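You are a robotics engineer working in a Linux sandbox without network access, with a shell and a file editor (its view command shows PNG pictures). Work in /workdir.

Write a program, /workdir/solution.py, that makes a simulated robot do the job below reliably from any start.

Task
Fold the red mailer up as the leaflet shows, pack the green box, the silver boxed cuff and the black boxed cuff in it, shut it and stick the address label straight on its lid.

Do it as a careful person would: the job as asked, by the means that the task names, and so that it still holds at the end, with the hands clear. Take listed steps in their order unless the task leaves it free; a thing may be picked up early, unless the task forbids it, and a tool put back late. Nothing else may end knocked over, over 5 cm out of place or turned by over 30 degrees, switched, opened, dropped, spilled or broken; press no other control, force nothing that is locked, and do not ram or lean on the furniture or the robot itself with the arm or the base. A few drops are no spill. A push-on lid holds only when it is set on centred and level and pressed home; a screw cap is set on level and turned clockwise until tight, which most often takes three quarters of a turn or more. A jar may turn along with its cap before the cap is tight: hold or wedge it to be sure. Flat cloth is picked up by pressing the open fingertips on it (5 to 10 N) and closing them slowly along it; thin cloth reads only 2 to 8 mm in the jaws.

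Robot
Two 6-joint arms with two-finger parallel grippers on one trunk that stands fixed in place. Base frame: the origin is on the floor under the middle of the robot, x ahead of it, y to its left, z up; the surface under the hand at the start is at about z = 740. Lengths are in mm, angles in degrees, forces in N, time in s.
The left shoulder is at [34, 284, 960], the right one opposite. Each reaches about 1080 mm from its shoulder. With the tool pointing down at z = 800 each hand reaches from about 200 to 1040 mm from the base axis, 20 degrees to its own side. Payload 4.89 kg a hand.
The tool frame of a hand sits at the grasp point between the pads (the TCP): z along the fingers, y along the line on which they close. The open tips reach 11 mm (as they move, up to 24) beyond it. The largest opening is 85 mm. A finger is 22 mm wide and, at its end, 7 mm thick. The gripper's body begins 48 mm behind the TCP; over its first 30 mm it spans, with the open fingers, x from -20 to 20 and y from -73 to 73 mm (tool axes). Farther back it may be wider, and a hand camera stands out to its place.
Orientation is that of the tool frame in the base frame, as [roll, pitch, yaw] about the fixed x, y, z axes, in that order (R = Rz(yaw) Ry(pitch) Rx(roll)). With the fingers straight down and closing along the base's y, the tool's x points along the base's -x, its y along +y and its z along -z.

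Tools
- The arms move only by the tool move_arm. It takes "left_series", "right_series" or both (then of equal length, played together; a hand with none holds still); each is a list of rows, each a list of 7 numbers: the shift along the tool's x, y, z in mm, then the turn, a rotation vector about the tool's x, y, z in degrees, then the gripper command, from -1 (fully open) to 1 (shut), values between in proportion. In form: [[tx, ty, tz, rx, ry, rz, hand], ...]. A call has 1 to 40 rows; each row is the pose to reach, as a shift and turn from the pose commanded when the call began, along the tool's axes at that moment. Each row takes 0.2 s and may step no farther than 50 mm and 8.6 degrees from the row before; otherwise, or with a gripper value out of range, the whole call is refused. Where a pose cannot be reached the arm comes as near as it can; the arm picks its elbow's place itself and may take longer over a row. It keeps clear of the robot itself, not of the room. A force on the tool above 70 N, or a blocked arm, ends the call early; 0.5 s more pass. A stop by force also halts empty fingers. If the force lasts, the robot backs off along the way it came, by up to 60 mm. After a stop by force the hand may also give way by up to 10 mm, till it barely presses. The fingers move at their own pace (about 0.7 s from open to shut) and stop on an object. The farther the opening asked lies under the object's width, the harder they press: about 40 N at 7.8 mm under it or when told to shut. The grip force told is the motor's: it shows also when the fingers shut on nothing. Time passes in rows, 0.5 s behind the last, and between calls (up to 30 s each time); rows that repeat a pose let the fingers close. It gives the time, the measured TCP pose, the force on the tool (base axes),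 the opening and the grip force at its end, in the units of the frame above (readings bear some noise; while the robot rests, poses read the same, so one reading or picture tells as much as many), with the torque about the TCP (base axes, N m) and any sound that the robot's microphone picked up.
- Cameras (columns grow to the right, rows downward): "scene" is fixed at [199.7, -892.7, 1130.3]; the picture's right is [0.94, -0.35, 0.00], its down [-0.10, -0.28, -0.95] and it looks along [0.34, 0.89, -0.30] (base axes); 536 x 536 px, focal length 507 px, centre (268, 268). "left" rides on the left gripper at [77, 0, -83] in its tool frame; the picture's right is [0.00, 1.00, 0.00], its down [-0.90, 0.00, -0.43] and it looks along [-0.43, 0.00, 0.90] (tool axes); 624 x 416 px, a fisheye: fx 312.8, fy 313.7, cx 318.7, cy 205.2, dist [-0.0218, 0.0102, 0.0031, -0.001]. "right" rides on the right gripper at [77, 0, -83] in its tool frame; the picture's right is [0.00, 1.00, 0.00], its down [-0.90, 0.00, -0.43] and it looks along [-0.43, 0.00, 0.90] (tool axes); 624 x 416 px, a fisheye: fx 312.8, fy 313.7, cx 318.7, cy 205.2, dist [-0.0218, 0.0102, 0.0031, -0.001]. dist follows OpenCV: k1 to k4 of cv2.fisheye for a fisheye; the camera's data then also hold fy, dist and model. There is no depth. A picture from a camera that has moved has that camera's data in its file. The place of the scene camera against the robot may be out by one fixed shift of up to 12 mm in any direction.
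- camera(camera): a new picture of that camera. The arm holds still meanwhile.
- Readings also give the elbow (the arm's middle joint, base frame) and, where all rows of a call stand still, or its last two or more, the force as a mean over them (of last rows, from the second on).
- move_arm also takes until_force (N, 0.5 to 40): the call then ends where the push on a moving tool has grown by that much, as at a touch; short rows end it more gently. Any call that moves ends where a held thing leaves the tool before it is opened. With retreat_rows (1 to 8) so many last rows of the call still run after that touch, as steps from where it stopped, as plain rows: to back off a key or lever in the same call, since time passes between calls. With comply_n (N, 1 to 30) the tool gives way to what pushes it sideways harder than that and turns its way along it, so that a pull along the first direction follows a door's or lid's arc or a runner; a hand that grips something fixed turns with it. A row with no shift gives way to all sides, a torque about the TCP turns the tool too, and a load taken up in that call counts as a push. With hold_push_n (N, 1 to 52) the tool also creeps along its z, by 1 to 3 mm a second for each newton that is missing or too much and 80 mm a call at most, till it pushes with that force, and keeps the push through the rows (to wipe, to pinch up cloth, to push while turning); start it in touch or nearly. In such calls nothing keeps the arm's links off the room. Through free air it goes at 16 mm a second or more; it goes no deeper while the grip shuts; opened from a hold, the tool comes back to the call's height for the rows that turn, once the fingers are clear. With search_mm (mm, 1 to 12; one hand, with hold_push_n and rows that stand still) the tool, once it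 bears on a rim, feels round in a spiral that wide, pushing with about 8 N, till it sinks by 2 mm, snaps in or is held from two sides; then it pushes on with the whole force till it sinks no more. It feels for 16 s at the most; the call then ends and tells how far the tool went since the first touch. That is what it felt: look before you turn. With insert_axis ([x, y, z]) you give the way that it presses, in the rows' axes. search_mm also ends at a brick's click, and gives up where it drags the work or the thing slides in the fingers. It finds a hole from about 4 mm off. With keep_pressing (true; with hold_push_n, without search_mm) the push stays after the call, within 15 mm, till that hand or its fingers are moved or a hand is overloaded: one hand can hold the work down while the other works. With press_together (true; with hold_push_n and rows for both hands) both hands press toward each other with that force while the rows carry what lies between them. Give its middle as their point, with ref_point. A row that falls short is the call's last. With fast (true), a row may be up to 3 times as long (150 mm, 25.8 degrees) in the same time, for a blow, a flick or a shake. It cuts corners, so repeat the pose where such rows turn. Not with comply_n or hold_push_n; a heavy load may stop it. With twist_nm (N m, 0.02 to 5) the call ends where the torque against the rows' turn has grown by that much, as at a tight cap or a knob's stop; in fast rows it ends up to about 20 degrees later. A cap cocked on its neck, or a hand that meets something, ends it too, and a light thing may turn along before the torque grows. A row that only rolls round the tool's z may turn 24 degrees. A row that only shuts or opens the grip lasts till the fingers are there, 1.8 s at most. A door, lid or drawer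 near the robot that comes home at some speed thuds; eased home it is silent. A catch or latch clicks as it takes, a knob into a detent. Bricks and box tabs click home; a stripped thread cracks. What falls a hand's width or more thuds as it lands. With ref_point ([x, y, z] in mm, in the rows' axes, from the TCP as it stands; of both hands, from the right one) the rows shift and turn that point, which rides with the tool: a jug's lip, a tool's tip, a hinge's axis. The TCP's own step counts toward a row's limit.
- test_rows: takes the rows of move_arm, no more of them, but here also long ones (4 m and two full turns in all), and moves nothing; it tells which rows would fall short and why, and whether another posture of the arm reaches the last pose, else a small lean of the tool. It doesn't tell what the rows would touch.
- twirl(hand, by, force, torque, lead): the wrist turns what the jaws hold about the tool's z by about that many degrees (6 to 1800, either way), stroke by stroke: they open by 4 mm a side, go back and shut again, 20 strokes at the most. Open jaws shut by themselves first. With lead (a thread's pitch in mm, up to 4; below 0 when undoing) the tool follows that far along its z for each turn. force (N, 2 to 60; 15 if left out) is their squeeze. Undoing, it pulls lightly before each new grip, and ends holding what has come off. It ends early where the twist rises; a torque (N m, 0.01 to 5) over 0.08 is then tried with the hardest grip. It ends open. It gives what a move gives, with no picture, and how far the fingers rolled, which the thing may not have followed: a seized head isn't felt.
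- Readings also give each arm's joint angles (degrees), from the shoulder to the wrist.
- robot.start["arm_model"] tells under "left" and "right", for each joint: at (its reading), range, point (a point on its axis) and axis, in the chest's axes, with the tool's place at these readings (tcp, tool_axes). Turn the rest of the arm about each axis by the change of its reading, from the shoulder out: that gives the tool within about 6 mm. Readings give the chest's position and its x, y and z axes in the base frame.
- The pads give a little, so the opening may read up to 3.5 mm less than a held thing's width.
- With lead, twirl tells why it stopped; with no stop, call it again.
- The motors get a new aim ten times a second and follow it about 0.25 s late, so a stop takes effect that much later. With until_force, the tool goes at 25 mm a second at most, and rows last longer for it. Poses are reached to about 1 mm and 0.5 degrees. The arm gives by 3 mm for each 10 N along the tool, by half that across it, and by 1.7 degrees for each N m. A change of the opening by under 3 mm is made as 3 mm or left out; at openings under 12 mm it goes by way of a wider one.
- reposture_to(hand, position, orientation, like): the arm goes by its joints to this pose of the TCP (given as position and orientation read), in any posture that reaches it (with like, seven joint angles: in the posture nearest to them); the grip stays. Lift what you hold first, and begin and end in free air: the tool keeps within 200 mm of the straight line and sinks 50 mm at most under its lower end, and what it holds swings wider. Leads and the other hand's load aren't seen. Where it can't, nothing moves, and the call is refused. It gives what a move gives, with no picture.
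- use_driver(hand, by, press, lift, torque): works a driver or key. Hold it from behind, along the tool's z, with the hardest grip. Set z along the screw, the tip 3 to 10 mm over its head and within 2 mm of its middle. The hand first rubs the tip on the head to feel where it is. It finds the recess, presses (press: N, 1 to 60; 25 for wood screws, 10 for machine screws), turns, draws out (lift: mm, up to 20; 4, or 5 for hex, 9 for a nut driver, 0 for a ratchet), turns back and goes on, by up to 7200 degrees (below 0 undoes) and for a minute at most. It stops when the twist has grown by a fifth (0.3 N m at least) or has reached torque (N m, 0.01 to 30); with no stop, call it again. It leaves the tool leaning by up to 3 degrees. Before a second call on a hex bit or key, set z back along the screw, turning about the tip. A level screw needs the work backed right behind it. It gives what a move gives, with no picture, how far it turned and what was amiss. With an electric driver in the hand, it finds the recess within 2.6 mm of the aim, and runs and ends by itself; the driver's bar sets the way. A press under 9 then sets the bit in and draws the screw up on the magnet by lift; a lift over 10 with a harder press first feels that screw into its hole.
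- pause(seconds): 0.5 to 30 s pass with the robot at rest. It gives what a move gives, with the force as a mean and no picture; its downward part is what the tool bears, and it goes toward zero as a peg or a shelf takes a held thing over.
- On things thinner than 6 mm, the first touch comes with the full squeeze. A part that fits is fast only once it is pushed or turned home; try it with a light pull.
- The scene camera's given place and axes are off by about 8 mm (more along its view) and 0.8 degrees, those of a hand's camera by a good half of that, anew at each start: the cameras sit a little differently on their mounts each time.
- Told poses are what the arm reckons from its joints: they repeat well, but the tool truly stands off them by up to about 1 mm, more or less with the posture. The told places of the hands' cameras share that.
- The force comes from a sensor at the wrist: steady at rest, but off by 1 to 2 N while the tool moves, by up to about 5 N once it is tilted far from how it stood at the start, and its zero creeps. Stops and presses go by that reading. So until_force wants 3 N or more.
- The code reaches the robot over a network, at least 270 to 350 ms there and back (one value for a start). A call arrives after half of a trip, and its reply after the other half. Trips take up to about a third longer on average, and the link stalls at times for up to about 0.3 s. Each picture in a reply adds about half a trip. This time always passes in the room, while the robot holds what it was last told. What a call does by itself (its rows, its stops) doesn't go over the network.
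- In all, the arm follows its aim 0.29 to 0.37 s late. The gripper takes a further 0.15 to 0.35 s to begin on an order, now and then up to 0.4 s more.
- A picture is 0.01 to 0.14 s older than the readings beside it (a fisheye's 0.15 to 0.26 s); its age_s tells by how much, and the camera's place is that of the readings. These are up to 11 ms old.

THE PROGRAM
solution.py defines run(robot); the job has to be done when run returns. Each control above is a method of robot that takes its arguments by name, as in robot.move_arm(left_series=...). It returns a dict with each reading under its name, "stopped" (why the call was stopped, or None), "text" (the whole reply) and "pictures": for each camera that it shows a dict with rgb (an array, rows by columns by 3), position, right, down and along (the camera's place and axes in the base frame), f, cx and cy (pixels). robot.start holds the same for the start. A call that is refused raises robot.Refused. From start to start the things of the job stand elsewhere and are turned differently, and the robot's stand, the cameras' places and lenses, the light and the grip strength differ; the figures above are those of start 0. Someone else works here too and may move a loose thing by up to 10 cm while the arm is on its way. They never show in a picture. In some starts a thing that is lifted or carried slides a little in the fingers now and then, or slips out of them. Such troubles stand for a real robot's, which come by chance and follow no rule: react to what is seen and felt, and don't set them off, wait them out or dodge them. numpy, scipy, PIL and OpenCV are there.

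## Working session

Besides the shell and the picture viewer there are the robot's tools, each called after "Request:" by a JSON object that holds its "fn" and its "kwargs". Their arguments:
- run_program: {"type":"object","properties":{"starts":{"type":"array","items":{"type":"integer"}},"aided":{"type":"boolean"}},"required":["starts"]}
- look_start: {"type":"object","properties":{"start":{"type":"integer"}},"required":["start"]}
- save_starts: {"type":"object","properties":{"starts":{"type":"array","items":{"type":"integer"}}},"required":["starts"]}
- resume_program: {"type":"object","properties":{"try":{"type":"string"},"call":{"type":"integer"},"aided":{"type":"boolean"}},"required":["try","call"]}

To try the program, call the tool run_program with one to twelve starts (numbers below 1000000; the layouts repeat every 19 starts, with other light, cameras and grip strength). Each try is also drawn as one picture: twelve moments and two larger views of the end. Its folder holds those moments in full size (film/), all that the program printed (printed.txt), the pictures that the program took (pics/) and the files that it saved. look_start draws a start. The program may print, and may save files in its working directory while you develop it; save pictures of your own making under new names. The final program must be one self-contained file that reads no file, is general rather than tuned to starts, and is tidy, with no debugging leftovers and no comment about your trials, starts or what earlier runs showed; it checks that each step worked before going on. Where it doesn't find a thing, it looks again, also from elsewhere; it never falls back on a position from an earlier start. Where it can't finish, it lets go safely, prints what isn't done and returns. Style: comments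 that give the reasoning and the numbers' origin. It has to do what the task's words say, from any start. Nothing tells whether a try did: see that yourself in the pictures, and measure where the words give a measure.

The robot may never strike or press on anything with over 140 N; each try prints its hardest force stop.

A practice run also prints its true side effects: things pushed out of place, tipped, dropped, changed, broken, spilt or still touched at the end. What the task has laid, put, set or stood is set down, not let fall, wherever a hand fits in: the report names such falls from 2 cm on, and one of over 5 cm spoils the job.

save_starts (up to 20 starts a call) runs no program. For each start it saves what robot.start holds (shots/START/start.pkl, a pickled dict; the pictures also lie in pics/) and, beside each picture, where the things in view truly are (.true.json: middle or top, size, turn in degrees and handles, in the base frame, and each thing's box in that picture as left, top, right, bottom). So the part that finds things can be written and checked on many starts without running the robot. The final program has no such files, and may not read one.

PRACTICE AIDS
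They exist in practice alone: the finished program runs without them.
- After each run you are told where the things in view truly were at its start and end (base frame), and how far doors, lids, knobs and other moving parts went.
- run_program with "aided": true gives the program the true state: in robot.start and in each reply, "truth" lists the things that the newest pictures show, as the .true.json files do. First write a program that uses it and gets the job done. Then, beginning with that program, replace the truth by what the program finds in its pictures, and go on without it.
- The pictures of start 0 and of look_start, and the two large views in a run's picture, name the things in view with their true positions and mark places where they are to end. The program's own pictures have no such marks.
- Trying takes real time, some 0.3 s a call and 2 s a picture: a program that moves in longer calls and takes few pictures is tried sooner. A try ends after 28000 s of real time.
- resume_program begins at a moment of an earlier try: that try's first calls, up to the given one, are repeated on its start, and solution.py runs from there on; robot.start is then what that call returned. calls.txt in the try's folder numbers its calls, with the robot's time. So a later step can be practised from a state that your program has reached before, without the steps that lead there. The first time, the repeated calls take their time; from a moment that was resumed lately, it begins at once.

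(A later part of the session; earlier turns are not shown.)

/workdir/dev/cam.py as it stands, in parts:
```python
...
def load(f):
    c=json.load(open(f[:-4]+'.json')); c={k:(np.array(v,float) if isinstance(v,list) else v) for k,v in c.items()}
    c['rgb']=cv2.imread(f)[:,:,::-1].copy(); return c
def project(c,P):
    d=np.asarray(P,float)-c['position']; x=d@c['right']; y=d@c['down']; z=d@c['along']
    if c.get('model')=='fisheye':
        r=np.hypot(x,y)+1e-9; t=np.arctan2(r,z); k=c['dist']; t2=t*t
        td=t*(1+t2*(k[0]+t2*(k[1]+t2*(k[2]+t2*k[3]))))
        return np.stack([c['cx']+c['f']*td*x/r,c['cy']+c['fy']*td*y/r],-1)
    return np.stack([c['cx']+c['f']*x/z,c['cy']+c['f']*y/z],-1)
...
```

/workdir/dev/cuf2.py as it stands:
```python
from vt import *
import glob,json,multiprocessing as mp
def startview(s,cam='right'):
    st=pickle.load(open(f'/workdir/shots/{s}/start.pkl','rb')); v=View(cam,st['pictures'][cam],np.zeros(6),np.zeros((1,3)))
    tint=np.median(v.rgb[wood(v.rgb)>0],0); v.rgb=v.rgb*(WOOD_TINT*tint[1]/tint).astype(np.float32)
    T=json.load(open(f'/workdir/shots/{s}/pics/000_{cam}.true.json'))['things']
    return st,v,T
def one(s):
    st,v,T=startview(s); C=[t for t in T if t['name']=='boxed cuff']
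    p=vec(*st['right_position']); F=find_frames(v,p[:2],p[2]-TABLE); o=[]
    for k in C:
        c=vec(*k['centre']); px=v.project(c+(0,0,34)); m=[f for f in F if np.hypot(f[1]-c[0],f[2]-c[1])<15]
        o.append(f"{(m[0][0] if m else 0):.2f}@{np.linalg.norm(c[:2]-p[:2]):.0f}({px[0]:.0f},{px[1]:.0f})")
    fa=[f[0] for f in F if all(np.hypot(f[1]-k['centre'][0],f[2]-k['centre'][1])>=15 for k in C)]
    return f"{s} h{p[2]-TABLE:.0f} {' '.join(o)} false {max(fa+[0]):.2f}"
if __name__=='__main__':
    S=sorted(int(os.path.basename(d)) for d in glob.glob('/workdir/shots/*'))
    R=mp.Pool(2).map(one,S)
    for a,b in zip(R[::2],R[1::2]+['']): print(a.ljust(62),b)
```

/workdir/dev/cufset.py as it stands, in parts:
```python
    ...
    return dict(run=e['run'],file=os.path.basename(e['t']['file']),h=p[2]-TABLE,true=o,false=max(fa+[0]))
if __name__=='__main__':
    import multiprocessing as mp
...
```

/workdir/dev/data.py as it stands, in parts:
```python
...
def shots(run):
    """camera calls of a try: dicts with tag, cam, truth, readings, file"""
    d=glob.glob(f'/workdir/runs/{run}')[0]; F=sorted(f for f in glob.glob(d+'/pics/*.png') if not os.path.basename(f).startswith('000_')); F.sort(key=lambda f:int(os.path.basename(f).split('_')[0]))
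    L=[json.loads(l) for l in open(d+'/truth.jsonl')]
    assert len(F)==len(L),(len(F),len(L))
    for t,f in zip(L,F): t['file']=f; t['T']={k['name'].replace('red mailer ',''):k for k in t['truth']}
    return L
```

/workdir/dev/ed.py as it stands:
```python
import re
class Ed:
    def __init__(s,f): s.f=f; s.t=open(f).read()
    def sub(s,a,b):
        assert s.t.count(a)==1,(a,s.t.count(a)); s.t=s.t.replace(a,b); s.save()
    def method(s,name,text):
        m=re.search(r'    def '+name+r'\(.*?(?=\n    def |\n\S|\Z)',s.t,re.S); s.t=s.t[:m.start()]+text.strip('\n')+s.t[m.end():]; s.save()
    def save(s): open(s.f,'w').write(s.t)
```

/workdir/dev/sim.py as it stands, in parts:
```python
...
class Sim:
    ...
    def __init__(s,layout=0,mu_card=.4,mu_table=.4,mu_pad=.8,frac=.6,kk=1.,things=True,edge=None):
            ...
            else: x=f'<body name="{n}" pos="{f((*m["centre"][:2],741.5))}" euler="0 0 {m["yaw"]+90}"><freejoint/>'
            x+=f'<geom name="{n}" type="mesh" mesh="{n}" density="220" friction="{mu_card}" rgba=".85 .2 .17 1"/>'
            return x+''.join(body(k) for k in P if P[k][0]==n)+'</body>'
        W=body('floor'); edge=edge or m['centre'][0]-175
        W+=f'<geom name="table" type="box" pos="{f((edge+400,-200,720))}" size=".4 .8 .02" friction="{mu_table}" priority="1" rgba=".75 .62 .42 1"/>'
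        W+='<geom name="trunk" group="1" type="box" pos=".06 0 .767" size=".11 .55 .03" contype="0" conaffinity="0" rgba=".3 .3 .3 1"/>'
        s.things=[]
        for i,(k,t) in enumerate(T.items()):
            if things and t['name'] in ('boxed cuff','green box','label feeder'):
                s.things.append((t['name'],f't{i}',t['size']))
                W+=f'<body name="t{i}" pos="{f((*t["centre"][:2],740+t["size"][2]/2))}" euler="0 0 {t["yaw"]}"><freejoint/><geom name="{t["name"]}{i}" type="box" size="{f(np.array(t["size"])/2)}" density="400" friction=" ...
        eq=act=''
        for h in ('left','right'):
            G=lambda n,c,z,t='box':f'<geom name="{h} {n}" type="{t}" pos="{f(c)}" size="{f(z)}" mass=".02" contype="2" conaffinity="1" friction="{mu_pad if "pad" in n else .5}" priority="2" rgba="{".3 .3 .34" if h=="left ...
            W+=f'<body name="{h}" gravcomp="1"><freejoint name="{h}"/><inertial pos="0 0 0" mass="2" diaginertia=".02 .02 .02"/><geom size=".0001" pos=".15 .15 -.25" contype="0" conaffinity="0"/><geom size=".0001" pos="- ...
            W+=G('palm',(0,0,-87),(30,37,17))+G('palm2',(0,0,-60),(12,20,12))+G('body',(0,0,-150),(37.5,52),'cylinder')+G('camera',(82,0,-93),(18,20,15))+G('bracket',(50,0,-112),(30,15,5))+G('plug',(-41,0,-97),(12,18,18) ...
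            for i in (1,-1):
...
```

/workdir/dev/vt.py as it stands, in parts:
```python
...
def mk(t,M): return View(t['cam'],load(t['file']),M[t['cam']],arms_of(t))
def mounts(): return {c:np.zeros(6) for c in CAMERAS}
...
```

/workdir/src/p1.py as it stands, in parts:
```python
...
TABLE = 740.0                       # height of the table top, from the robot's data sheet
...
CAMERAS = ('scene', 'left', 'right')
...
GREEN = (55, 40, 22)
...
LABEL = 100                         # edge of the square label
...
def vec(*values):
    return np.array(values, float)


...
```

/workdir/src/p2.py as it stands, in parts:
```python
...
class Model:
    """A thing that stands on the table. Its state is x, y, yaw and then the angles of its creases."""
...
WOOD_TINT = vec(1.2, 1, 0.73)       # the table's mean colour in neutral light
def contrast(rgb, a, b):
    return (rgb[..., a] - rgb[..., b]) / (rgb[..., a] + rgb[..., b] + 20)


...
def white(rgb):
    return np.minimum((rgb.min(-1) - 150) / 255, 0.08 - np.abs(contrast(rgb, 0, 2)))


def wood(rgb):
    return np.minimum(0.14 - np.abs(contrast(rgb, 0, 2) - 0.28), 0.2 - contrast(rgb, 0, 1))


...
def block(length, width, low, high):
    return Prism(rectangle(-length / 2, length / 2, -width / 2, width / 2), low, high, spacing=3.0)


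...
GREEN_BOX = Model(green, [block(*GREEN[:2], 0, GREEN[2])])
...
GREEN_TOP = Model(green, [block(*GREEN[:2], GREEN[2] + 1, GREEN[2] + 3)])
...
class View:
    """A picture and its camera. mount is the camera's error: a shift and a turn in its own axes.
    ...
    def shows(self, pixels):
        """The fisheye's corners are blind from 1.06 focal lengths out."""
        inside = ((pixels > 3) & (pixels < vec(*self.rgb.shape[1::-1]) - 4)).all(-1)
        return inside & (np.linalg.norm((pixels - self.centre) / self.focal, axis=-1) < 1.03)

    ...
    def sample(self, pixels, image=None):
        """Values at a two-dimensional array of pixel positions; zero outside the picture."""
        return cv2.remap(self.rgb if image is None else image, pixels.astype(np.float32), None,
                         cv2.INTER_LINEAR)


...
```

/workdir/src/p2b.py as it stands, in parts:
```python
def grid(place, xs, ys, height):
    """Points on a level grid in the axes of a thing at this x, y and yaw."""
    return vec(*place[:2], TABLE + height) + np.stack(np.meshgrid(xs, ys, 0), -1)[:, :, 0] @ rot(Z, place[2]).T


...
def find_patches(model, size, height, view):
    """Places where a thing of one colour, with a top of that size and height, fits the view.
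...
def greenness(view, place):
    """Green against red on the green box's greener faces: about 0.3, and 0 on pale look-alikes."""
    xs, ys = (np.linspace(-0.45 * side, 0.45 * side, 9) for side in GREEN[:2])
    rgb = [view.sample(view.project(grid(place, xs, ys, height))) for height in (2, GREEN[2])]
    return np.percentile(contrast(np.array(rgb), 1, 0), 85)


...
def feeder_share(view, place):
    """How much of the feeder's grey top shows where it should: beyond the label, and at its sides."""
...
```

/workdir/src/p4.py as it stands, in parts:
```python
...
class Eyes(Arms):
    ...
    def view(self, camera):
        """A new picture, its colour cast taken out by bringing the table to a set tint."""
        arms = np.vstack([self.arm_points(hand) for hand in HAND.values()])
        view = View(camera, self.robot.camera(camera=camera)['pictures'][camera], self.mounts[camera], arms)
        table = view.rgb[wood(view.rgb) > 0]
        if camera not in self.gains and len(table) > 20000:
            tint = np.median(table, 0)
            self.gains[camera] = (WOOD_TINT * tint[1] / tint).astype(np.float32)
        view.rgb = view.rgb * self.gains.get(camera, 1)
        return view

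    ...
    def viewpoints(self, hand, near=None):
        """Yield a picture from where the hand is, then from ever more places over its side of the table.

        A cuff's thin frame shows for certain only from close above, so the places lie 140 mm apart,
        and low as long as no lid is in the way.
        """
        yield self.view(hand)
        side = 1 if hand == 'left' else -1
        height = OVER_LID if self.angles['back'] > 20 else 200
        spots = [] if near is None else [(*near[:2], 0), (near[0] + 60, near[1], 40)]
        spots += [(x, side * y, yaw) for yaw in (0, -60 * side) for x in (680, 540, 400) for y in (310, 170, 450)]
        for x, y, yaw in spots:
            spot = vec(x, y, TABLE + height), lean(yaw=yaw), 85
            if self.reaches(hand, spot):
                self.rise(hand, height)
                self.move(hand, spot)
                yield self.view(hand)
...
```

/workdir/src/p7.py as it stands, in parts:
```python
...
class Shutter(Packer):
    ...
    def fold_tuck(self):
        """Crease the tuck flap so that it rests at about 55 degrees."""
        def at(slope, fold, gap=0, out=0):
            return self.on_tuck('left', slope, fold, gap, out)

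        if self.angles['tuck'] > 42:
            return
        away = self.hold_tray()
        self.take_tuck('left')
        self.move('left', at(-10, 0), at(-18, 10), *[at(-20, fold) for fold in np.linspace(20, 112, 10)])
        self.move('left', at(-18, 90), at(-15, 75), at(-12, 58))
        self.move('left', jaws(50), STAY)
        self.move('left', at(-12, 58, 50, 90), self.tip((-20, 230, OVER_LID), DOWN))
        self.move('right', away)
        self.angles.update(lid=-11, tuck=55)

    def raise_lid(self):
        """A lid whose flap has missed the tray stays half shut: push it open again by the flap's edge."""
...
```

```bash
cd /workdir && python - <<'E'
import json,glob
for d in sorted(glob.glob('runs/107*')):
    S=[json.loads(l) for l in open(d+'/state.jsonl')][-1]
    print(d,{k:[round(x,2) for x in v] for k,v in S['gains'].items()})
E
tail -25 runs/107_start87/log.txt | cut -c1-200
```

```text
runs/107_start61 {'scene': [0.99, 1.0, 1.06], 'left': [1.0, 1.0, 0.99], 'right': [0.97, 1.0, 1.05]}
runs/107_start65 {'scene': [1.01, 1.0, 1.04], 'left': [1.05, 1.0, 0.99], 'right': [0.99, 1.0, 1.04]}
runs/107_start75 {'scene': [1.03, 1.0, 1.0], 'left': [1.02, 1.0, 1.0], 'right': [0.96, 1.0, 1.1]}
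runs/107_start78 {'scene': [0.96, 1.0, 1.02], 'left': [1.0, 1.0, 1.0], 'right': [0.94, 1.0, 1.05]}
runs/107_start79 {'scene': [1.02, 1.0, 0.99], 'left': [1.02, 1.0, 1.0], 'right': [1.0, 1.0, 1.01]}
runs/107_start82 {'scene': [1.0, 1.0, 0.98], 'left': [1.04, 1.0, 0.99], 'right': [0.97, 1.0, 1.04]}
runs/107_start85 {'scene': [0.97, 1.0, 1.03], 'left': [0.97, 1.0, 1.01], 'right': [0.97, 1.0, 1.03]}
runs/107_start86 {'scene': [1.0, 1.0, 1.05], 'left': [1.02, 1.0, 1.0], 'right': [0.96, 1.0, 1.07]}
runs/107_start87 {'scene': [0.95, 1.0, 1.05], 'left': [1.0, 1.0, 1.0], 'right': [0.97, 1.0, 1.1]}
runs/107_start89 {'scene': [0.98, 1.0, 1.02], 'left': [1.02, 1.0, 0.97], 'right': [1.13, 1.0, 0.98]}
runs/107_start91 {'scene': [0.95, 1.0, 0.96], 'left': [1.02, 1.0, 0.96], 'right': [0.98, 1.0, 1.06]}
runs/107_start93 {'scene': [0.96, 1.0, 0.99], 'left': [0.99, 1.0, 0.97], 'right': [0.93, 1.0, 1.08]}
LABEL t=1056.9 find_label [692.2 259.1  15.9] true [('address label', [692.0, 261.0, 815.0], -74.0)]
  t=1062.4 label/peel l n=17 p=[605.8 194.6 873.7] F=[1.8 0.7 0.1] gap=23.6    
  t=1063.9 label/peel l n=2 p=[620.8 198.2 831.8] F=[1.5 0.6 0.7] gap=23.6    
!! peel(): the label is not where it was
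  t=1066.5 label/withdraw l n=2 p=[620.8 198.4 831.8] F=[1.2 0.5 0.6] gap=43.6    
  t=1068.3 label/withdraw l n=4 p=[572.9 184.6 865.9] F=[ 1.7  0.4 -0.5] gap=43.6    
  t=1070.4 label/withdraw/rise l n=5 p=[ 572.3  184.6 1065. ] F=[ 1.5 -0.3 -0.4] gap=43.6    
  t=1072.5 label/withdraw r n=5 p=[ 490.3 -299.7 1125.8] F=[-0.2  0.7 -1.1] gap=0.0    
== peel  t=1072.5 call=582
  t=1076.0 label/peel l n=12 p=[ 538.7  299.8 1020.4] F=[ 0.1 -0.1  0.1] gap=85.2    
  t=1078.4 label/peel/find_label/viewpoints/rise l n=2 p=[ 539.2  299.8 1065.4] F=[0.7 0.3 0.1] gap=85.2    
  t=1080.2 label/peel/find_label/viewpoints l n=4 p=[ 680.   309.5 1065.3] F=[0.  0.3 0.3] gap=85.2    
LABEL t=1080.2 find_label [692.5 258.9  15.8] true [('address label', [692.0, 261.0, 815.0], -74.0)]
  t=1082.4 label/peel l n=3 p=[692.1 258.5 960.1] F=[ 0.7  0.4 -0.2] gap=85.2    
  t=1085.0 label/peel/find_label/viewpoints/rise l n=3 p=[ 691.6  258.7 1065.8] F=[-0.2  1.1  0.7] gap=85.2    
  t=1086.5 label/peel/find_label/viewpoints l n=2 p=[ 679.3  309.5 1065.8] F=[ 0.1  0.7 -0.7] gap=85.2    
LABEL t=1086.5 find_label [692.  258.9  15.8] true [('address label', [692.0, 261.0, 815.0], -74.0)]
  t=1092.1 label/peel l n=17 p=[606.4 194.5 874. ] F=[ 2.3 -0.4  0.1] gap=24.4    
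  t=1093.5 label/peel l n=2 p=[620.7 198.6 832.3] F=[ 1.2 -0.2  0.5] gap=24.4    
!! peel(): the label is not where it was
!! label(): the label is not where it was
  t=1095.6 withdraw l n=2 p=[620.8 198.7 832.4] F=[1.1 0.1 0.9] gap=44.4    
  t=1097.5 withdraw l n=4 p=[573.  184.5 866.4] F=[ 1.8  0.2 -0.3] gap=44.4    
  t=1099.5 withdraw/rise l n=5 p=[ 572.2  184.7 1065.1] F=[1.5 0.  0.2] gap=44.4    
  t=1101.3 withdraw r n=4 p=[ 489.9 -298.4 1184.7] F=[ 0.1  0.7 -1.1] gap=0.0    
```

```bash
cd /workdir/dev && cat > lab2.py <<'E'
from cufset import *
ims=[]
for d in sorted(glob.glob('/workdir/runs/107*')):
    run=os.path.basename(d); L=shots(run); S=[json.loads(l) for l in open(d+'/state.jsonl')][-1]; M={k:np.array(v) for k,v in S['mounts'].items()}
    out=[]
    for t in L:
        if not('find_label' in t['tag'] or 'label_on_lid' in t['tag'] or t['tag'].endswith('peel')): continue
        ks=[k for k in t['truth'] if k['name']=='address label']
        if not ks: out.append('--'); continue
        k=ks[0]
        v=mk(t,M); v.rgb=v.rgb*np.array(S['gains'][t['cam']],np.float32); place=vec(*k['centre'][:2],k['yaw']+90)
        g=np.linspace(-44,44,23); px=v.project(grid(place,g,g,k['centre'][2]-TABLE)); rgb=v.sample(px)[v.shows(px)]
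        if len(rgb)<50: out.append('--'); continue
        b=rgb[rgb.min(-1)>np.percentile(rgb.min(-1),50)]
        tb=v.rgb[wood(v.rgb)>0]
        out.append(f"{t['cam'][0]}{np.median(b.min(-1)):.0f}/{np.median(contrast(b,0,2)):.2f}/w{np.percentile(contrast(tb,0,2),5):.2f}")
        if run[-2:]=='87' and len(ims)<4: ims.append(cv2.resize(np.clip(v.rgb,0,255).astype(np.uint8)[...,::-1],None,fx=.7,fy=.7))
    print(run[4:],' '.join(out[:9]))
cv2.imwrite('/tmp/a.png',np.vstack([np.hstack(ims[:2]),np.hstack(ims[2:])]))
E
python lab2.py
```

```text
start61 l205/0.06/w0.15 l208/0.06/w0.15 l227/0.04/w0.15 r247/-0.03/w0.16 r247/-0.02/w0.16 r247/-0.04/w0.17
start65 l252/0.03/w0.15 l252/0.03/w0.15 l252/0.03/w0.20 r248/0.00/w0.16 r251/-0.02/w0.16 r251/-0.03/w0.16 r251/-0.02/w0.17
start75 l254/0.01/w0.15 l254/0.01/w0.15 l254/0.01/w0.18 r245/-0.03/w0.15 r245/-0.04/w0.15 r245/-0.05/w0.15
start78 l254/-0.00/w0.15 l229/-0.01/w0.15 l250/-0.01/w0.17 r239/-0.03/w0.15 r239/-0.03/w0.15 r236/-0.01/w0.16
start79 l231/0.01/w0.15 l224/0.01/w0.15 l243/0.01/w0.18 r255/-0.00/w0.15 r247/0.00/w0.15 r255/-0.00/w0.16
start82 l244/0.01/w0.15 l250/0.01/w0.15 l252/0.01/w0.18 r234/0.00/w0.15 r247/-0.03/w0.15 r229/0.00/w0.15 r247/-0.03/w0.15 r245/-0.00/w0.16
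start85 l233/0.01/w0.15 l218/0.02/w0.15 l223/0.01/w0.15 r248/-0.03/w0.15 r248/-0.03/w0.15 r248/-0.03/w0.16
start86 l235/0.05/w0.15 l228/0.05/w0.15 l233/0.03/w0.16 r245/-0.05/w0.15 r245/-0.05/w0.15 r245/-0.05/w0.15
start87 l197/0.09/w0.15 l184/0.08/w0.15 l202/0.09/w0.15 l212/0.08/w0.15 l205/0.10/w0.15 l204/0.09/w0.15 l211/0.08/w0.15 l203/0.09/w0.15 l209/0.08/w0.15
start89 l247/0.02/w0.15 l217/0.00/w0.15 l221/-0.00/w0.19 r250/0.03/w0.18 r250/0.02/w0.18 r250/0.06/w0.18
start91 l244/0.03/w0.15 l244/0.03/w0.15 l244/0.02/w0.16 r224/-0.03/w0.15 r202/-0.03/w0.15 r199/-0.03/w0.16
start93 l214/0.05/w0.15 l215/0.06/w0.15 l244/0.02/w0.15 r218/0.00/w0.15 r221/0.00/w0.15 r224/-0.01/w0.17
```

View /tmp/a.png

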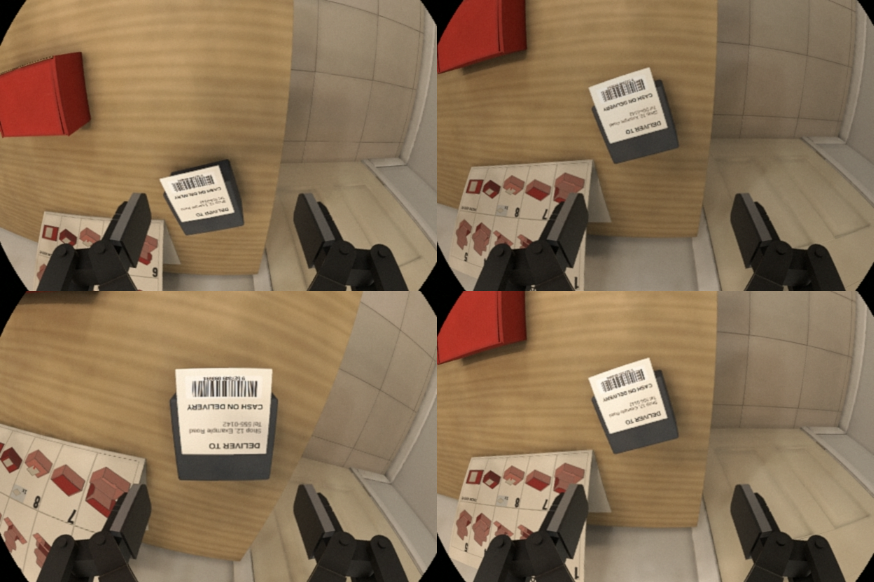

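```bash
cd /workdir/dev && cat vt.py | head -40; cat > tint.py <<'E'
from cuf2 import *
S=sorted(int(os.path.basename(d)) for d in glob.glob('/workdir/shots/*'))
rows=[]
for s in S:
    st=pickle.load(open(f'/workdir/shots/{s}/start.pkl','rb')); o=[]
    for cam in CAMERAS:
        v=View(cam,st['pictures'][cam],np.zeros(6),np.zeros((1,3)))
        w=wood(v.rgb)>0; t=np.median(v.rgb[w],0); g=WOOD_TINT*t[1]/t
        rgb=v.sample(v.project(grid((0,0,0),np.arange(330,860,8.),np.arange(-500,500,8.),0))).reshape(-1,3)
        k=(wood(rgb)>0); t2=np.median(rgb[k],0); g2=WOOD_TINT*t2[1]/t2
        k3=(contrast(rgb,0,2)>0.08)&(contrast(rgb,0,1)<0.2)&(contrast(rgb,1,2)>0.04); t3=np.median(rgb[k3],0); g3=WOOD_TINT*t3[1]/t3
        o.append((g[0],g[2],g2[0],g2[2],g3[0],g3[2],k.sum(),w.sum()))
    rows.append(o)
R=np.array(rows); np.set_printoptions(precision=2,suppress=True,linewidth=150)
for c,cam in enumerate(CAMERAS):
    print(cam,'mean',R[:,c].mean(0),'\n  sd',R[:,c].std(0),'\n  min',R[:,c].min(0),'\n  max',R[:,c].max(0))
E
python tint.py
```

```text
import sys,time; sys.path.insert(0,'/workdir/dev')
from data import *
exec(open('/workdir/src/p1.py').read()+open('/workdir/src/p2.py').read()+open('/workdir/src/p2b.py').read())
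np.set_printoptions(precision=1,suppress=True,linewidth=200)
TN={'front':'front wall','back':'back wall','tuck':'tuck flap'}
def tname(n): return TN.get(n,n.replace('wing','lid wing').replace('outer','outer wall').replace('inner','inner wall').replace('rim','wall top'))
def tstate(T):
    m=T['red mailer']; return np.r_[m['centre'][:2],m['yaw']+90,[T[tname(n)]['now'] if tname(n) in T else np.nan for n in MAILER.creases]]
def merged(L):
    T={}
    for t in L: T.update(t['T'])
    return T
exec(open('/workdir/src/p3.py').read())
import pickle,types
_S0=pickle.load(open('/workdir/shots/0/start.pkl','rb'))
def arms_of(t):
    A=Arms.__new__(Arms); A.robot=types.SimpleNamespace(start=_S0); A.reply={**_S0,**t}
    return np.vstack([A.arm_points(h) for h in ('left','right')])
def mk(t,M): return View(t['cam'],load(t['file']),M[t['cam']],arms_of(t))
def mounts(): return {c:np.zeros(6) for c in CAMERAS}
DOUBT={'scene':vec(12,12,12,.8,.8,.8),'left':vec(4,4,4,.5,.5,.5),'right':vec(4,4,4,.5,.5,.5)}
def calib(run,L=None):
    L=L or shots(run); S=[t for t in L if t['tag'] in('start','survey')]; M=mounts(); V=[mk(t,M) for t in S]
    x=search(MAILER,np.r_[450,0,0,np.zeros(16)],V[:6],200,45)
    x=fit(MAILER,x,np.r_[20,20,10,np.zeros(16)],V[3:6],(20,14,10))
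    x=fit(MAILER,x,np.r_[20,20,10,np.zeros(16)],V,(16,12,8,5,3,2,2),[(M[c],DOUBT[c]) for c in CAMERAS])
    return L,M,V,x
def draw(model,x,v,sc=2,reach=3):
    im=cv2.resize(v.rgb[...,::-1].astype(np.uint8),None,fx=sc,fy=sc,interpolation=cv2.INTER_CUBIC); o=Outline(model,x,v,reach)
    for p,m,h in zip(o.pixels,o.miss,o.hidden): cv2.circle(im,tuple(int(u*16) for u in (p+.5)*sc-.5),20,(200,200,200) if h else (255,0,0) if np.isnan(m) else (0,160,0),-1,cv2.LINE_AA,4)
    return im
def groups(L):
    last=np.zeros(19); i=0
    while i<len(L):
        j=i
        while j<len(L) and L[j]['time_s']==L[i]['time_s'] and L[j]['tag']==L[i]['tag']: j+=1
        T=merged(L[i:j]); known=np.zeros(19,bool)
        if 'red mailer' in T: x=tstate(T); known=np.isfinite(x); last=np.where(known,x,last)
        elif T:
            for k,n in enumerate(MAILER.creases):
scene mean [    1.       1.       1.       1.       1.01     0.99  4211.46 95138.17] 
  sd [    0.03     0.03     0.03     0.04     0.03     0.05   599.13 18274.12] 
  min [    0.94     0.93     0.94     0.91     0.94     0.9   2931.   63927.  ] 
  max [     1.08      1.11      1.08      1.11      1.09      1.11   5180.   154799.  ]
left mean [     1.02      0.97      1.        1.01      1.        1.     3104.44 105865.66] 
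  sd [    0.02     0.02     0.03     0.04     0.03     0.04   814.59 30133.56] 
  min [    0.97     0.92     0.93     0.94     0.93     0.93  1632.   54216.  ] 
  max [     1.09      1.05      1.08      1.1       1.08      1.1    5374.   187694.  ]
right mean [     0.99      1.03      1.        1.01      1.        1.01   3697.08 148071.15] 
  sd [    0.03     0.03     0.03     0.03     0.03     0.03   853.12 16331.47] 
  min [     0.92      0.95      0.92      0.92      0.92      0.9    2036.   117984.  ] 
  max [     1.04      1.12      1.04      1.09      1.04      1.09   5505.   190266.  ]
```

```bash
cd /workdir/dev && cat > tint2.py <<'E'
from cufset import *
import multiprocessing as mp,sys
def gain(v,new):
    if new:
        t=v.sample(v.project(grid((0,0,0),np.arange(330,860,8.),np.arange(-500,500,8.),0)))
    else: t=v.rgb
    t=np.median(t[wood(t)>0],0); return (WOOD_TINT*t[1]/t).astype(np.float32)
def white2(rgb): return np.minimum((rgb.min(-1) - 150) / 255, 0.12 - np.abs(contrast(rgb, 0, 2)))
def sheet2(h): return Model(white2, [block(LABEL, LABEL, h - 0.2, h)], False)
def evalv(v,T,new):
    o={}
    for k in T:
        if k['name']=='green box' and k['centre'][2]<TABLE+20 and v.shows(v.project(vec(*k['centre']))):
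            F=[f for m in (GREEN_BOX,GREEN_TOP) for f in find_patches(m,GREEN,GREEN[2],v)]
            F=[f for f in F if f[0]>0.6 and greenness(v,f[1:])>0.04]
            o['g']=(F[0][0],np.hypot(F[0][1]-k['centre'][0],F[0][2]-k['centre'][1])) if F else (0,np.nan)
        if k['name']=='address label' and abs(k['centre'][2]-815)<2 and k['centre'][1]>100 and v.name=='left' and v.shows(v.project(vec(*k['centre']))):
            o['l']=(0,np.nan)
            for share,x,y,yaw in find_patches((sheet2 if new else sheet)(75),(LABEL,LABEL),75,v):
                dark,yaw=max((feeder_share(v,(x,y,a)),a) for a in yaw%90+vec(-180,-90,0,90))
                if share>0.75 and dark>0.75: o['l']=(min(share,dark),np.hypot(x-k['centre'][0],y-k['centre'][1])); break
    return o
def one(s):
    st=pickle.load(open(f'/workdir/shots/{s}/start.pkl','rb')); T=json.load(open(f'/workdir/shots/{s}/pics/000_left.true.json'))['things']; r=[]
    for new in (0,1):
        v=View('left',st['pictures']['left'],np.zeros(6),np.zeros((1,3))); v.rgb=v.rgb*gain(v,new); r.append(evalv(v,T,new))
    return r
def run1(d):
    run=os.path.basename(d); L=shots(run); S=[json.loads(l) for l in open(d+'/state.jsonl')][-1]; M={k:np.array(v) for k,v in S['mounts'].items()}
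    first=[t for t in L if t['cam']=='left'][0]; G=[gain(mk(first,mounts()),n) for n in (0,1)]; R=[]
    for t in L:
        if t['cam']=='left' and 'find' in t['tag']:
            r=[]
            for new in (0,1):
                v=mk(t,M); v.rgb=v.rgb*G[new]; r.append(evalv(v,[k for k in t['truth'] if ('label' in k['name'])==('label' in t['tag'])],new))
            R.append(r)
    return run,G,R
def rep(R):
    for key in 'gl':
        for new in (0,1):
            A=np.array([r[new][key] for r in R if key in r[new]]); print(key,new,'n',len(A),'found',(A[:,0]>0).sum(),'score %.2f'%np.median(A[A[:,0]>0,0]),'err',np.nanpercentile(A[:,1],[50,90,100]))
if __name__=='__main__':
    S=sorted(int(os.path.basename(d)) for d in glob.glob('/workdir/shots/*'))
    P=mp.Pool(2); rep(P.map(one,S))
    X=P.map(run1,sorted(glob.glob('/workdir/runs/107*'))); rep(sum([x[2] for x in X],[]))
    for run,G,R in X: print(run,G[0].round(2).tolist(),G[1].round(2).tolist()) if run[-2:] in('87','61','86') else 0
E
time python tint2.py
```

```text
g 0 n 22 found 22 score 0.84 err [ 4.9  9.8 10.3]
g 1 n 22 found 22 score 0.84 err [ 5.2  9.5 10.4]
l 0 n 59 found 49 score 0.96 err [ 3.9  8.6 12.6]
l 1 n 59 found 50 score 0.96 err [3.8 7.7 9.6]
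g 0 n 60 found 59 score 0.85 err [ 1.5  2.5 11.1]
g 1 n 60 found 59 score 0.84 err [ 1.6  2.9 11.1]
l 0 n 34 found 28 score 0.96 err [1.7 2.2 2.4]
l 1 n 34 found 34 score 0.96 err [1.7 2.1 4. ]
107_start61 [1.0, 1.0, 0.9900000095367432] [0.949999988079071, 1.0, 1.0800000429153442]
107_start86 [1.0199999809265137, 1.0, 1.0] [0.9800000190734863, 1.0, 1.059999942779541]
107_start87 [1.0, 1.0, 1.0] [0.9599999785423279, 1.0, 1.0499999523162842]
real	0m13.429s
user	0m24.942s
sys	0m0.476s
```

```bash
cd /workdir && cp -r src src_bak_108 && python - <<'E'
import sys; sys.path.insert(0,'dev')
from ed import Ed
e=Ed('src/p2.py'); e.sub("0.08 - np.abs(contrast(rgb, 0, 2)))\n\n\ndef wood","0.12 - np.abs(contrast(rgb, 0, 2)))\n\n\ndef wood")
e=Ed('src/p4.py')
e.sub("""        table = view.rgb[wood(view.rgb) > 0]
        if camera not in self.gains and len(table) > 20000:
""","""        # The room's floor has a similar colour, so only the middle of the table top is sampled.
        table = view.sample(view.project(grid((0, 0, 0), np.arange(330, 860, 8), np.arange(-500, 500, 8), 0)))
        table = table[wood(table) > 0]
        if camera not in self.gains and len(table) > 500:
""")
e.sub("yield self.view(hand)\n    def find","yield self.view(hand)\n\n    def find")
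e=Ed('src/p7.py'); e.sub("tuck=55)\n    def shut_lid","tuck=55)\n\n    def shut_lid")
E
python dev/build.py final && awk 'length>120' solution.py | wc -l && grep -n -B1 "^    def \|^def \|^class " solution.py | grep -v "^--" | awk -F'[-:]' 'NR%2==1' | grep -v "^[0-9]*-$" | head -30; python -m pyflakes solution.py 2>/dev/null; python -m pycodestyle --max-line-length=120 solution.py 2>/dev/null | head; wc solution.py; cat src/p1.py src/p3.py
```

```text
1725 lines
0
178:    def __init__(self, colour):
189:    def places(self, state):
204:def contrast(rgb, a, b):
208:def red(rgb):
212:def green(rgb):
217:def white(rgb):
221:def wood(rgb):
225:def black(rgb):
230:def block(length, width, low, high):
240:def sheet(height):
247:class View:
253:    def __init__(self, name, picture, mount, arms):
261:    def place(self):
265:    def stretch(self, angle):
268:    def project(self, points):
277:    def rays(self, pixels):
287:    def on_level(self, pixels, height):
292:    def shows(self, pixels):
297:    def clear(self, points):
303:    def sample(self, pixels, image=None):
309:class Outline:
312:    def __init__(self, model, state, view, reach):
326:    def world(self, places):
330:    def keep(self, which):
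334:    def across(self, offsets):
337:    def borders(self, places):
351:    def measure(self, reach):
375:    def shift(self, places):
380:def fit(model, state, doubt, views, reaches=(12, 8, 5, 3, 2, 2), mounts=()):
411:def support(model, state, views, reach=2):
 1725 10769 86607 solution.py
"""Fold a red mailer, pack it, shut it and label it.

Units are mm, degrees and N. The "mailer frame" has its origin on the table under the middle of the
mailer's floor, x toward the lid's hinge and y to the left. A side is +1 (left) or -1 (right).
"""
import re
from contextlib import suppress

import cv2
import numpy as np
from scipy.spatial.transform import Rotation

TABLE = 740.0                       # height of the table top, from the robot's data sheet
X, Y, Z = np.eye(3)
DOWN = np.diag([-1.0, 1.0, -1.0])   # fingers down, closing along y, camera toward the robot
HAND = {1: 'left', -1: 'right'}
CAMERAS = ('scene', 'left', 'right')

HALF_DEPTH = 66.5                   # middle of the mailer's floor to its front and back creases
WALL = 79                           # floor crease to lid crease
LID = 129.5                         # lid crease to tuck crease
OVER_LID = 325                      # TCP height at which a hand clears the raised lid and the leaflet

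# Outer sizes (length, width, height) of the things to handle.
CUFF = (84, 58, 68)
GREEN = (55, 40, 22)
FEEDER = (118, 120, 75)
LABEL = 100                         # edge of the square label


class Trouble(Exception):
    """A step did not do what it should."""


class Slip(Trouble):
    """A carried thing has left the fingers."""


# ---------------------------------------------------------------------------------------- geometry

def vec(*values):
    return np.array(values, float)


def unit(v):
    return np.asarray(v, float) / np.linalg.norm(v)


def cos_sin(degrees):
    return np.cos(np.radians(degrees)), np.sin(np.radians(degrees))


def rot(axis, degrees):
    return cv2.Rodrigues(unit(axis) * np.radians(degrees))[0]


def frame(z, y):
    """Tool orientation with the fingers along z, closing as nearly along y as that allows."""
    z = unit(z)
    y = unit(y - z * (y @ z))
    return np.column_stack([np.cross(y, z), y, z])


def lean(toward_x=0.0, toward_y=0.0, yaw=0.0):
    """Orientation of a downward tool that is turned by yaw and whose wrist then leans over."""
    tilt = np.hypot(toward_x, toward_y)
    return (rot((-toward_y, toward_x, 0), tilt) if tilt else np.eye(3)) @ rot(Z, yaw) @ DOWN


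def lean_of(R):
    """The three arguments of lean() that give R."""
    up = -R[:, 2]
    toward = up[:2] / max(np.hypot(*up[:2]), 1e-9) * np.degrees(np.arccos(np.clip(up[2], -1, 1)))
    turn = (lean(*toward) @ DOWN).T @ R @ DOWN
    return vec(*toward, np.degrees(np.arctan2(turn[1, 0], turn[0, 0])))


def angle_between(A, B):
    return np.degrees(Rotation.from_matrix(A.T @ B).magnitude())


def blend(A, B, share):
    """Orientation part of the way from A to B. Wide turns go through yaw 0, as the wrist must."""
    if angle_between(A, B) > 60:
        return lean(*((1 - share) * lean_of(A) + share * lean_of(B)))
    return A @ Rotation.from_rotvec(Rotation.from_matrix(A.T @ B).as_rotvec() * share).as_matrix()


def tip_reach(gap):
    """How far the fingertips stand beyond the TCP: 11 mm open, swinging out on 57.5 mm links."""
    return np.sqrt(57.5 ** 2 - (gap / 2 - 5.7) ** 2) - 33


def clearance(R, normal):
    """Half a card plus half the shut fingertips (22 by 14 mm), measured along the card's normal."""
    return 1.5 + np.abs(R.T @ normal) @ (11, 7, 0)


# -------------------------------------------------------------------------------------------- arms

# A waypoint is (TCP position, orientation, opening); None leaves that part as it is.
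STAY = (None, None, None)


def jaws(gap):
    return None, None, gap


class Arms:
    """Turns waypoints in the base frame into the robot's rows, and keeps track of what was asked."""

    def __init__(self, robot):
        self.robot, self.reply = robot, robot.start
        self.aim = {hand: (*self.felt_aim(hand), min(self.gap(hand), 85)) for hand in HAND.values()}
        self.carrying = None
        self.clicks = 0

    def pose(self, hand):
        turn = Rotation.from_euler('xyz', self.reply[f'{hand}_orientation'], degrees=True)
        return vec(*self.reply[f'{hand}_position']), turn.as_matrix()

    def force(self, hand):
        return vec(*self.reply[f'{hand}_force'])

    def gap(self, hand):
        return self.reply[f'{hand}_finger_gap']

    def pressing(self, hand):
        return f'{hand}_still pressing with' in self.reply

    def arm_points(self, hand):
        """Points along the arm from the elbow to the flange, reckoned from the joint readings."""
        model, joints = self.robot.start['arm_model'][hand], []
        R, offset = np.transpose(self.reply['chest axes']), vec(*self.reply['chest position'])
        for now, at, point, axis in zip(self.reply[f'{hand}_joint angles'], model['at'], model['point'], model['axis']):
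            joints.append(R @ point + offset)
            turn = rot(axis, now - at) if any(axis) else np.eye(3)
            R, offset = R @ turn, offset + R @ (point - turn @ point)
        # The last two axes cross 100 mm behind the flange.
        chain = [*joints[3:6], joints[6] - 100 * self.pose(hand)[1][:, 2], joints[6]]
        return np.vstack([np.linspace(a, b, 2 + int(np.linalg.norm(b - a) / 50)) for a, b in zip(chain, chain[1:])])

    def felt_aim(self, hand):
        """The commanded pose as reckoned from the readings: the arm gives like a spring."""
        (position, R), force = self.pose(hand), self.force(hand)
        if np.linalg.norm(force) > 4:
            position = position - R @ (vec(0.15, 0.15, 0.35) * (R.T @ force))
        return position, R

    def rows(self, hand, waypoints):
        origin, axes, _ = self.aim[hand]
        return [[*((position - origin) @ axes).tolist(),
                 *Rotation.from_matrix(axes.T @ R).as_rotvec(degrees=True).tolist(),
                 float(np.clip(1 - 2 * gap / 85, -1, 1))] for position, R, gap in waypoints]

    def subdivide(self, ways, step, turn):
        """Cut the hands' ways, leg by leg in time with each other, into steps that fit one row."""
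        now, steps = {hand: self.aim[hand] for hand in ways}, {hand: [] for hand in ways}
        for leg in range(max(map(len, ways.values()))):
            goal = {hand: [old if new is None else new for old, new in zip(now[hand], way[min(leg, len(way) - 1)])]
                    for hand, way in ways.items()}
            count = 1
            for hand in ways:
                arc = [blend(now[hand][1], goal[hand][1], k / 8) for k in range(9)]
                count = max(count, np.linalg.norm(goal[hand][0] - now[hand][0]) / step,
                            sum(map(angle_between, arc, arc[1:])) / turn)
            count = int(np.ceil(count - 1e-6))
            for hand in ways:
                (p0, R0, g0), (p1, R1, g1) = now[hand], goal[hand]
                steps[hand] += [(p0 + (p1 - p0) * f, blend(R0, R1, f), g0 + (g1 - g0) * f)
                                for f in np.arange(1, count + 1) / count]
            now = goal
        return steps

    def play(self, ways, step=40, turn=8, **options):
        """Move one hand or both along their waypoints. True if the touch asked for ended it."""
        steps = self.subdivide(ways, step, turn)
        while any(steps.values()):
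            self.reply = self.robot.move_arm(
                **{f'{hand}_series': self.rows(hand, way[:40]) for hand, way in steps.items()}, **options)
            stop = self.reply['stopped'] or ''
            self.clicks += 'click' in self.reply['text']
            goals = {hand: way[:40][-1] for hand, way in steps.items()}
            for hand, (position, R, gap) in goals.items():
                felt = self.felt_aim(hand)
                # Where the arm falls short with nothing in its way, the robot counts from where it got to.
                astray = np.linalg.norm(self.force(hand)) < 4 and (
                    np.linalg.norm(felt[0] - position) > 2 or angle_between(felt[1], R) > 2.5)
                self.aim[hand] = (*felt, gap) if stop or astray or 'hold_push_n' in options else goals[hand]
            for hand in filter(self.pressing, HAND.values()):
                self.aim[hand] = (*self.felt_aim(hand), self.aim[hand][2])
            if 'left the tool' in stop:
                if self.carrying:
                    raise Slip(f'the {self.carrying[1]} slipped out')
                # Card that springs off a finger is reported in the same way, and does no harm.
                done = int(re.search(r'row (\d+)', stop)[1]) - 1
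                return self.play({hand: way[done:] for hand, way in steps.items()}, step, turn, **options)
            if 'as much as was asked' in stop:
                return True
            if stop:
                raise Trouble(stop)
            for hand, (position, R, _) in goals.items():
                felt = self.felt_aim(hand)
                short = np.linalg.norm(felt[0] - position) > 14 or angle_between(felt[1], R) > 10
                if short and 'hold_push_n' not in options:
                    self.aim[hand] = (*felt, self.aim[hand][2])
                    raise Trouble(f'the {hand} hand cannot reach its goal')
            steps = {hand: way[40:] for hand, way in steps.items()}
        return False

    def move(self, hand, *waypoints, **options):
        return self.play({hand: waypoints}, **options)

    def rise(self, hand, height):
        position = self.aim[hand][0]
        if position[2] < TABLE + height - 1:
            self.move(hand, (vec(*position[:2], TABLE + height), None, None))

    def press(self, hand, force, direction=-Z, rows=6, **options):
        """Creep along a direction of the base frame until the push has this force."""
        axis = self.aim[hand][1].T @ unit(direction)
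        self.move(hand, *[STAY] * rows, hold_push_n=force, insert_axis=axis.tolist(), **options)

    def reaches(self, hand, *waypoints):
        return 'every row is in reach' in self.robot.test_rows(
            **{f'{hand}_series': self.rows(hand, waypoints)})['text']

    def pinch(self, hand):
        """Shut the jaws on card. One 3 mm layer reads as 1 mm or more, and no card as less."""
        self.move(hand, jaws(0), STAY)
        if not 1 < self.gap(hand) < 6:
            raise Trouble(f'the {hand} hand missed the card')

    def withdraw(self):
        """Put down and let go whatever is held, and draw both hands up out of the work."""
        if self.carrying:
            hand, self.carrying = self.carrying[0], None
            self.move(hand, (vec(*self.aim[hand][0][:2], TABLE), None, None), until_force=4)
        # A hand that pins the mailer goes last.
        for hand in sorted(HAND.values(), key=self.pressing):
            position, R = self.pose(hand)
            if self.gap(hand) > 0.15:
                self.move(hand, (position, R, min(85, self.gap(hand) + 20)), STAY)
            # Where the arm cannot draw back along its fingers, it can still rise.
            with suppress(Trouble):
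                self.move(hand, (position - 60 * R[:, 2], R, None), step=15)
            self.rise(hand, OVER_LID)
```

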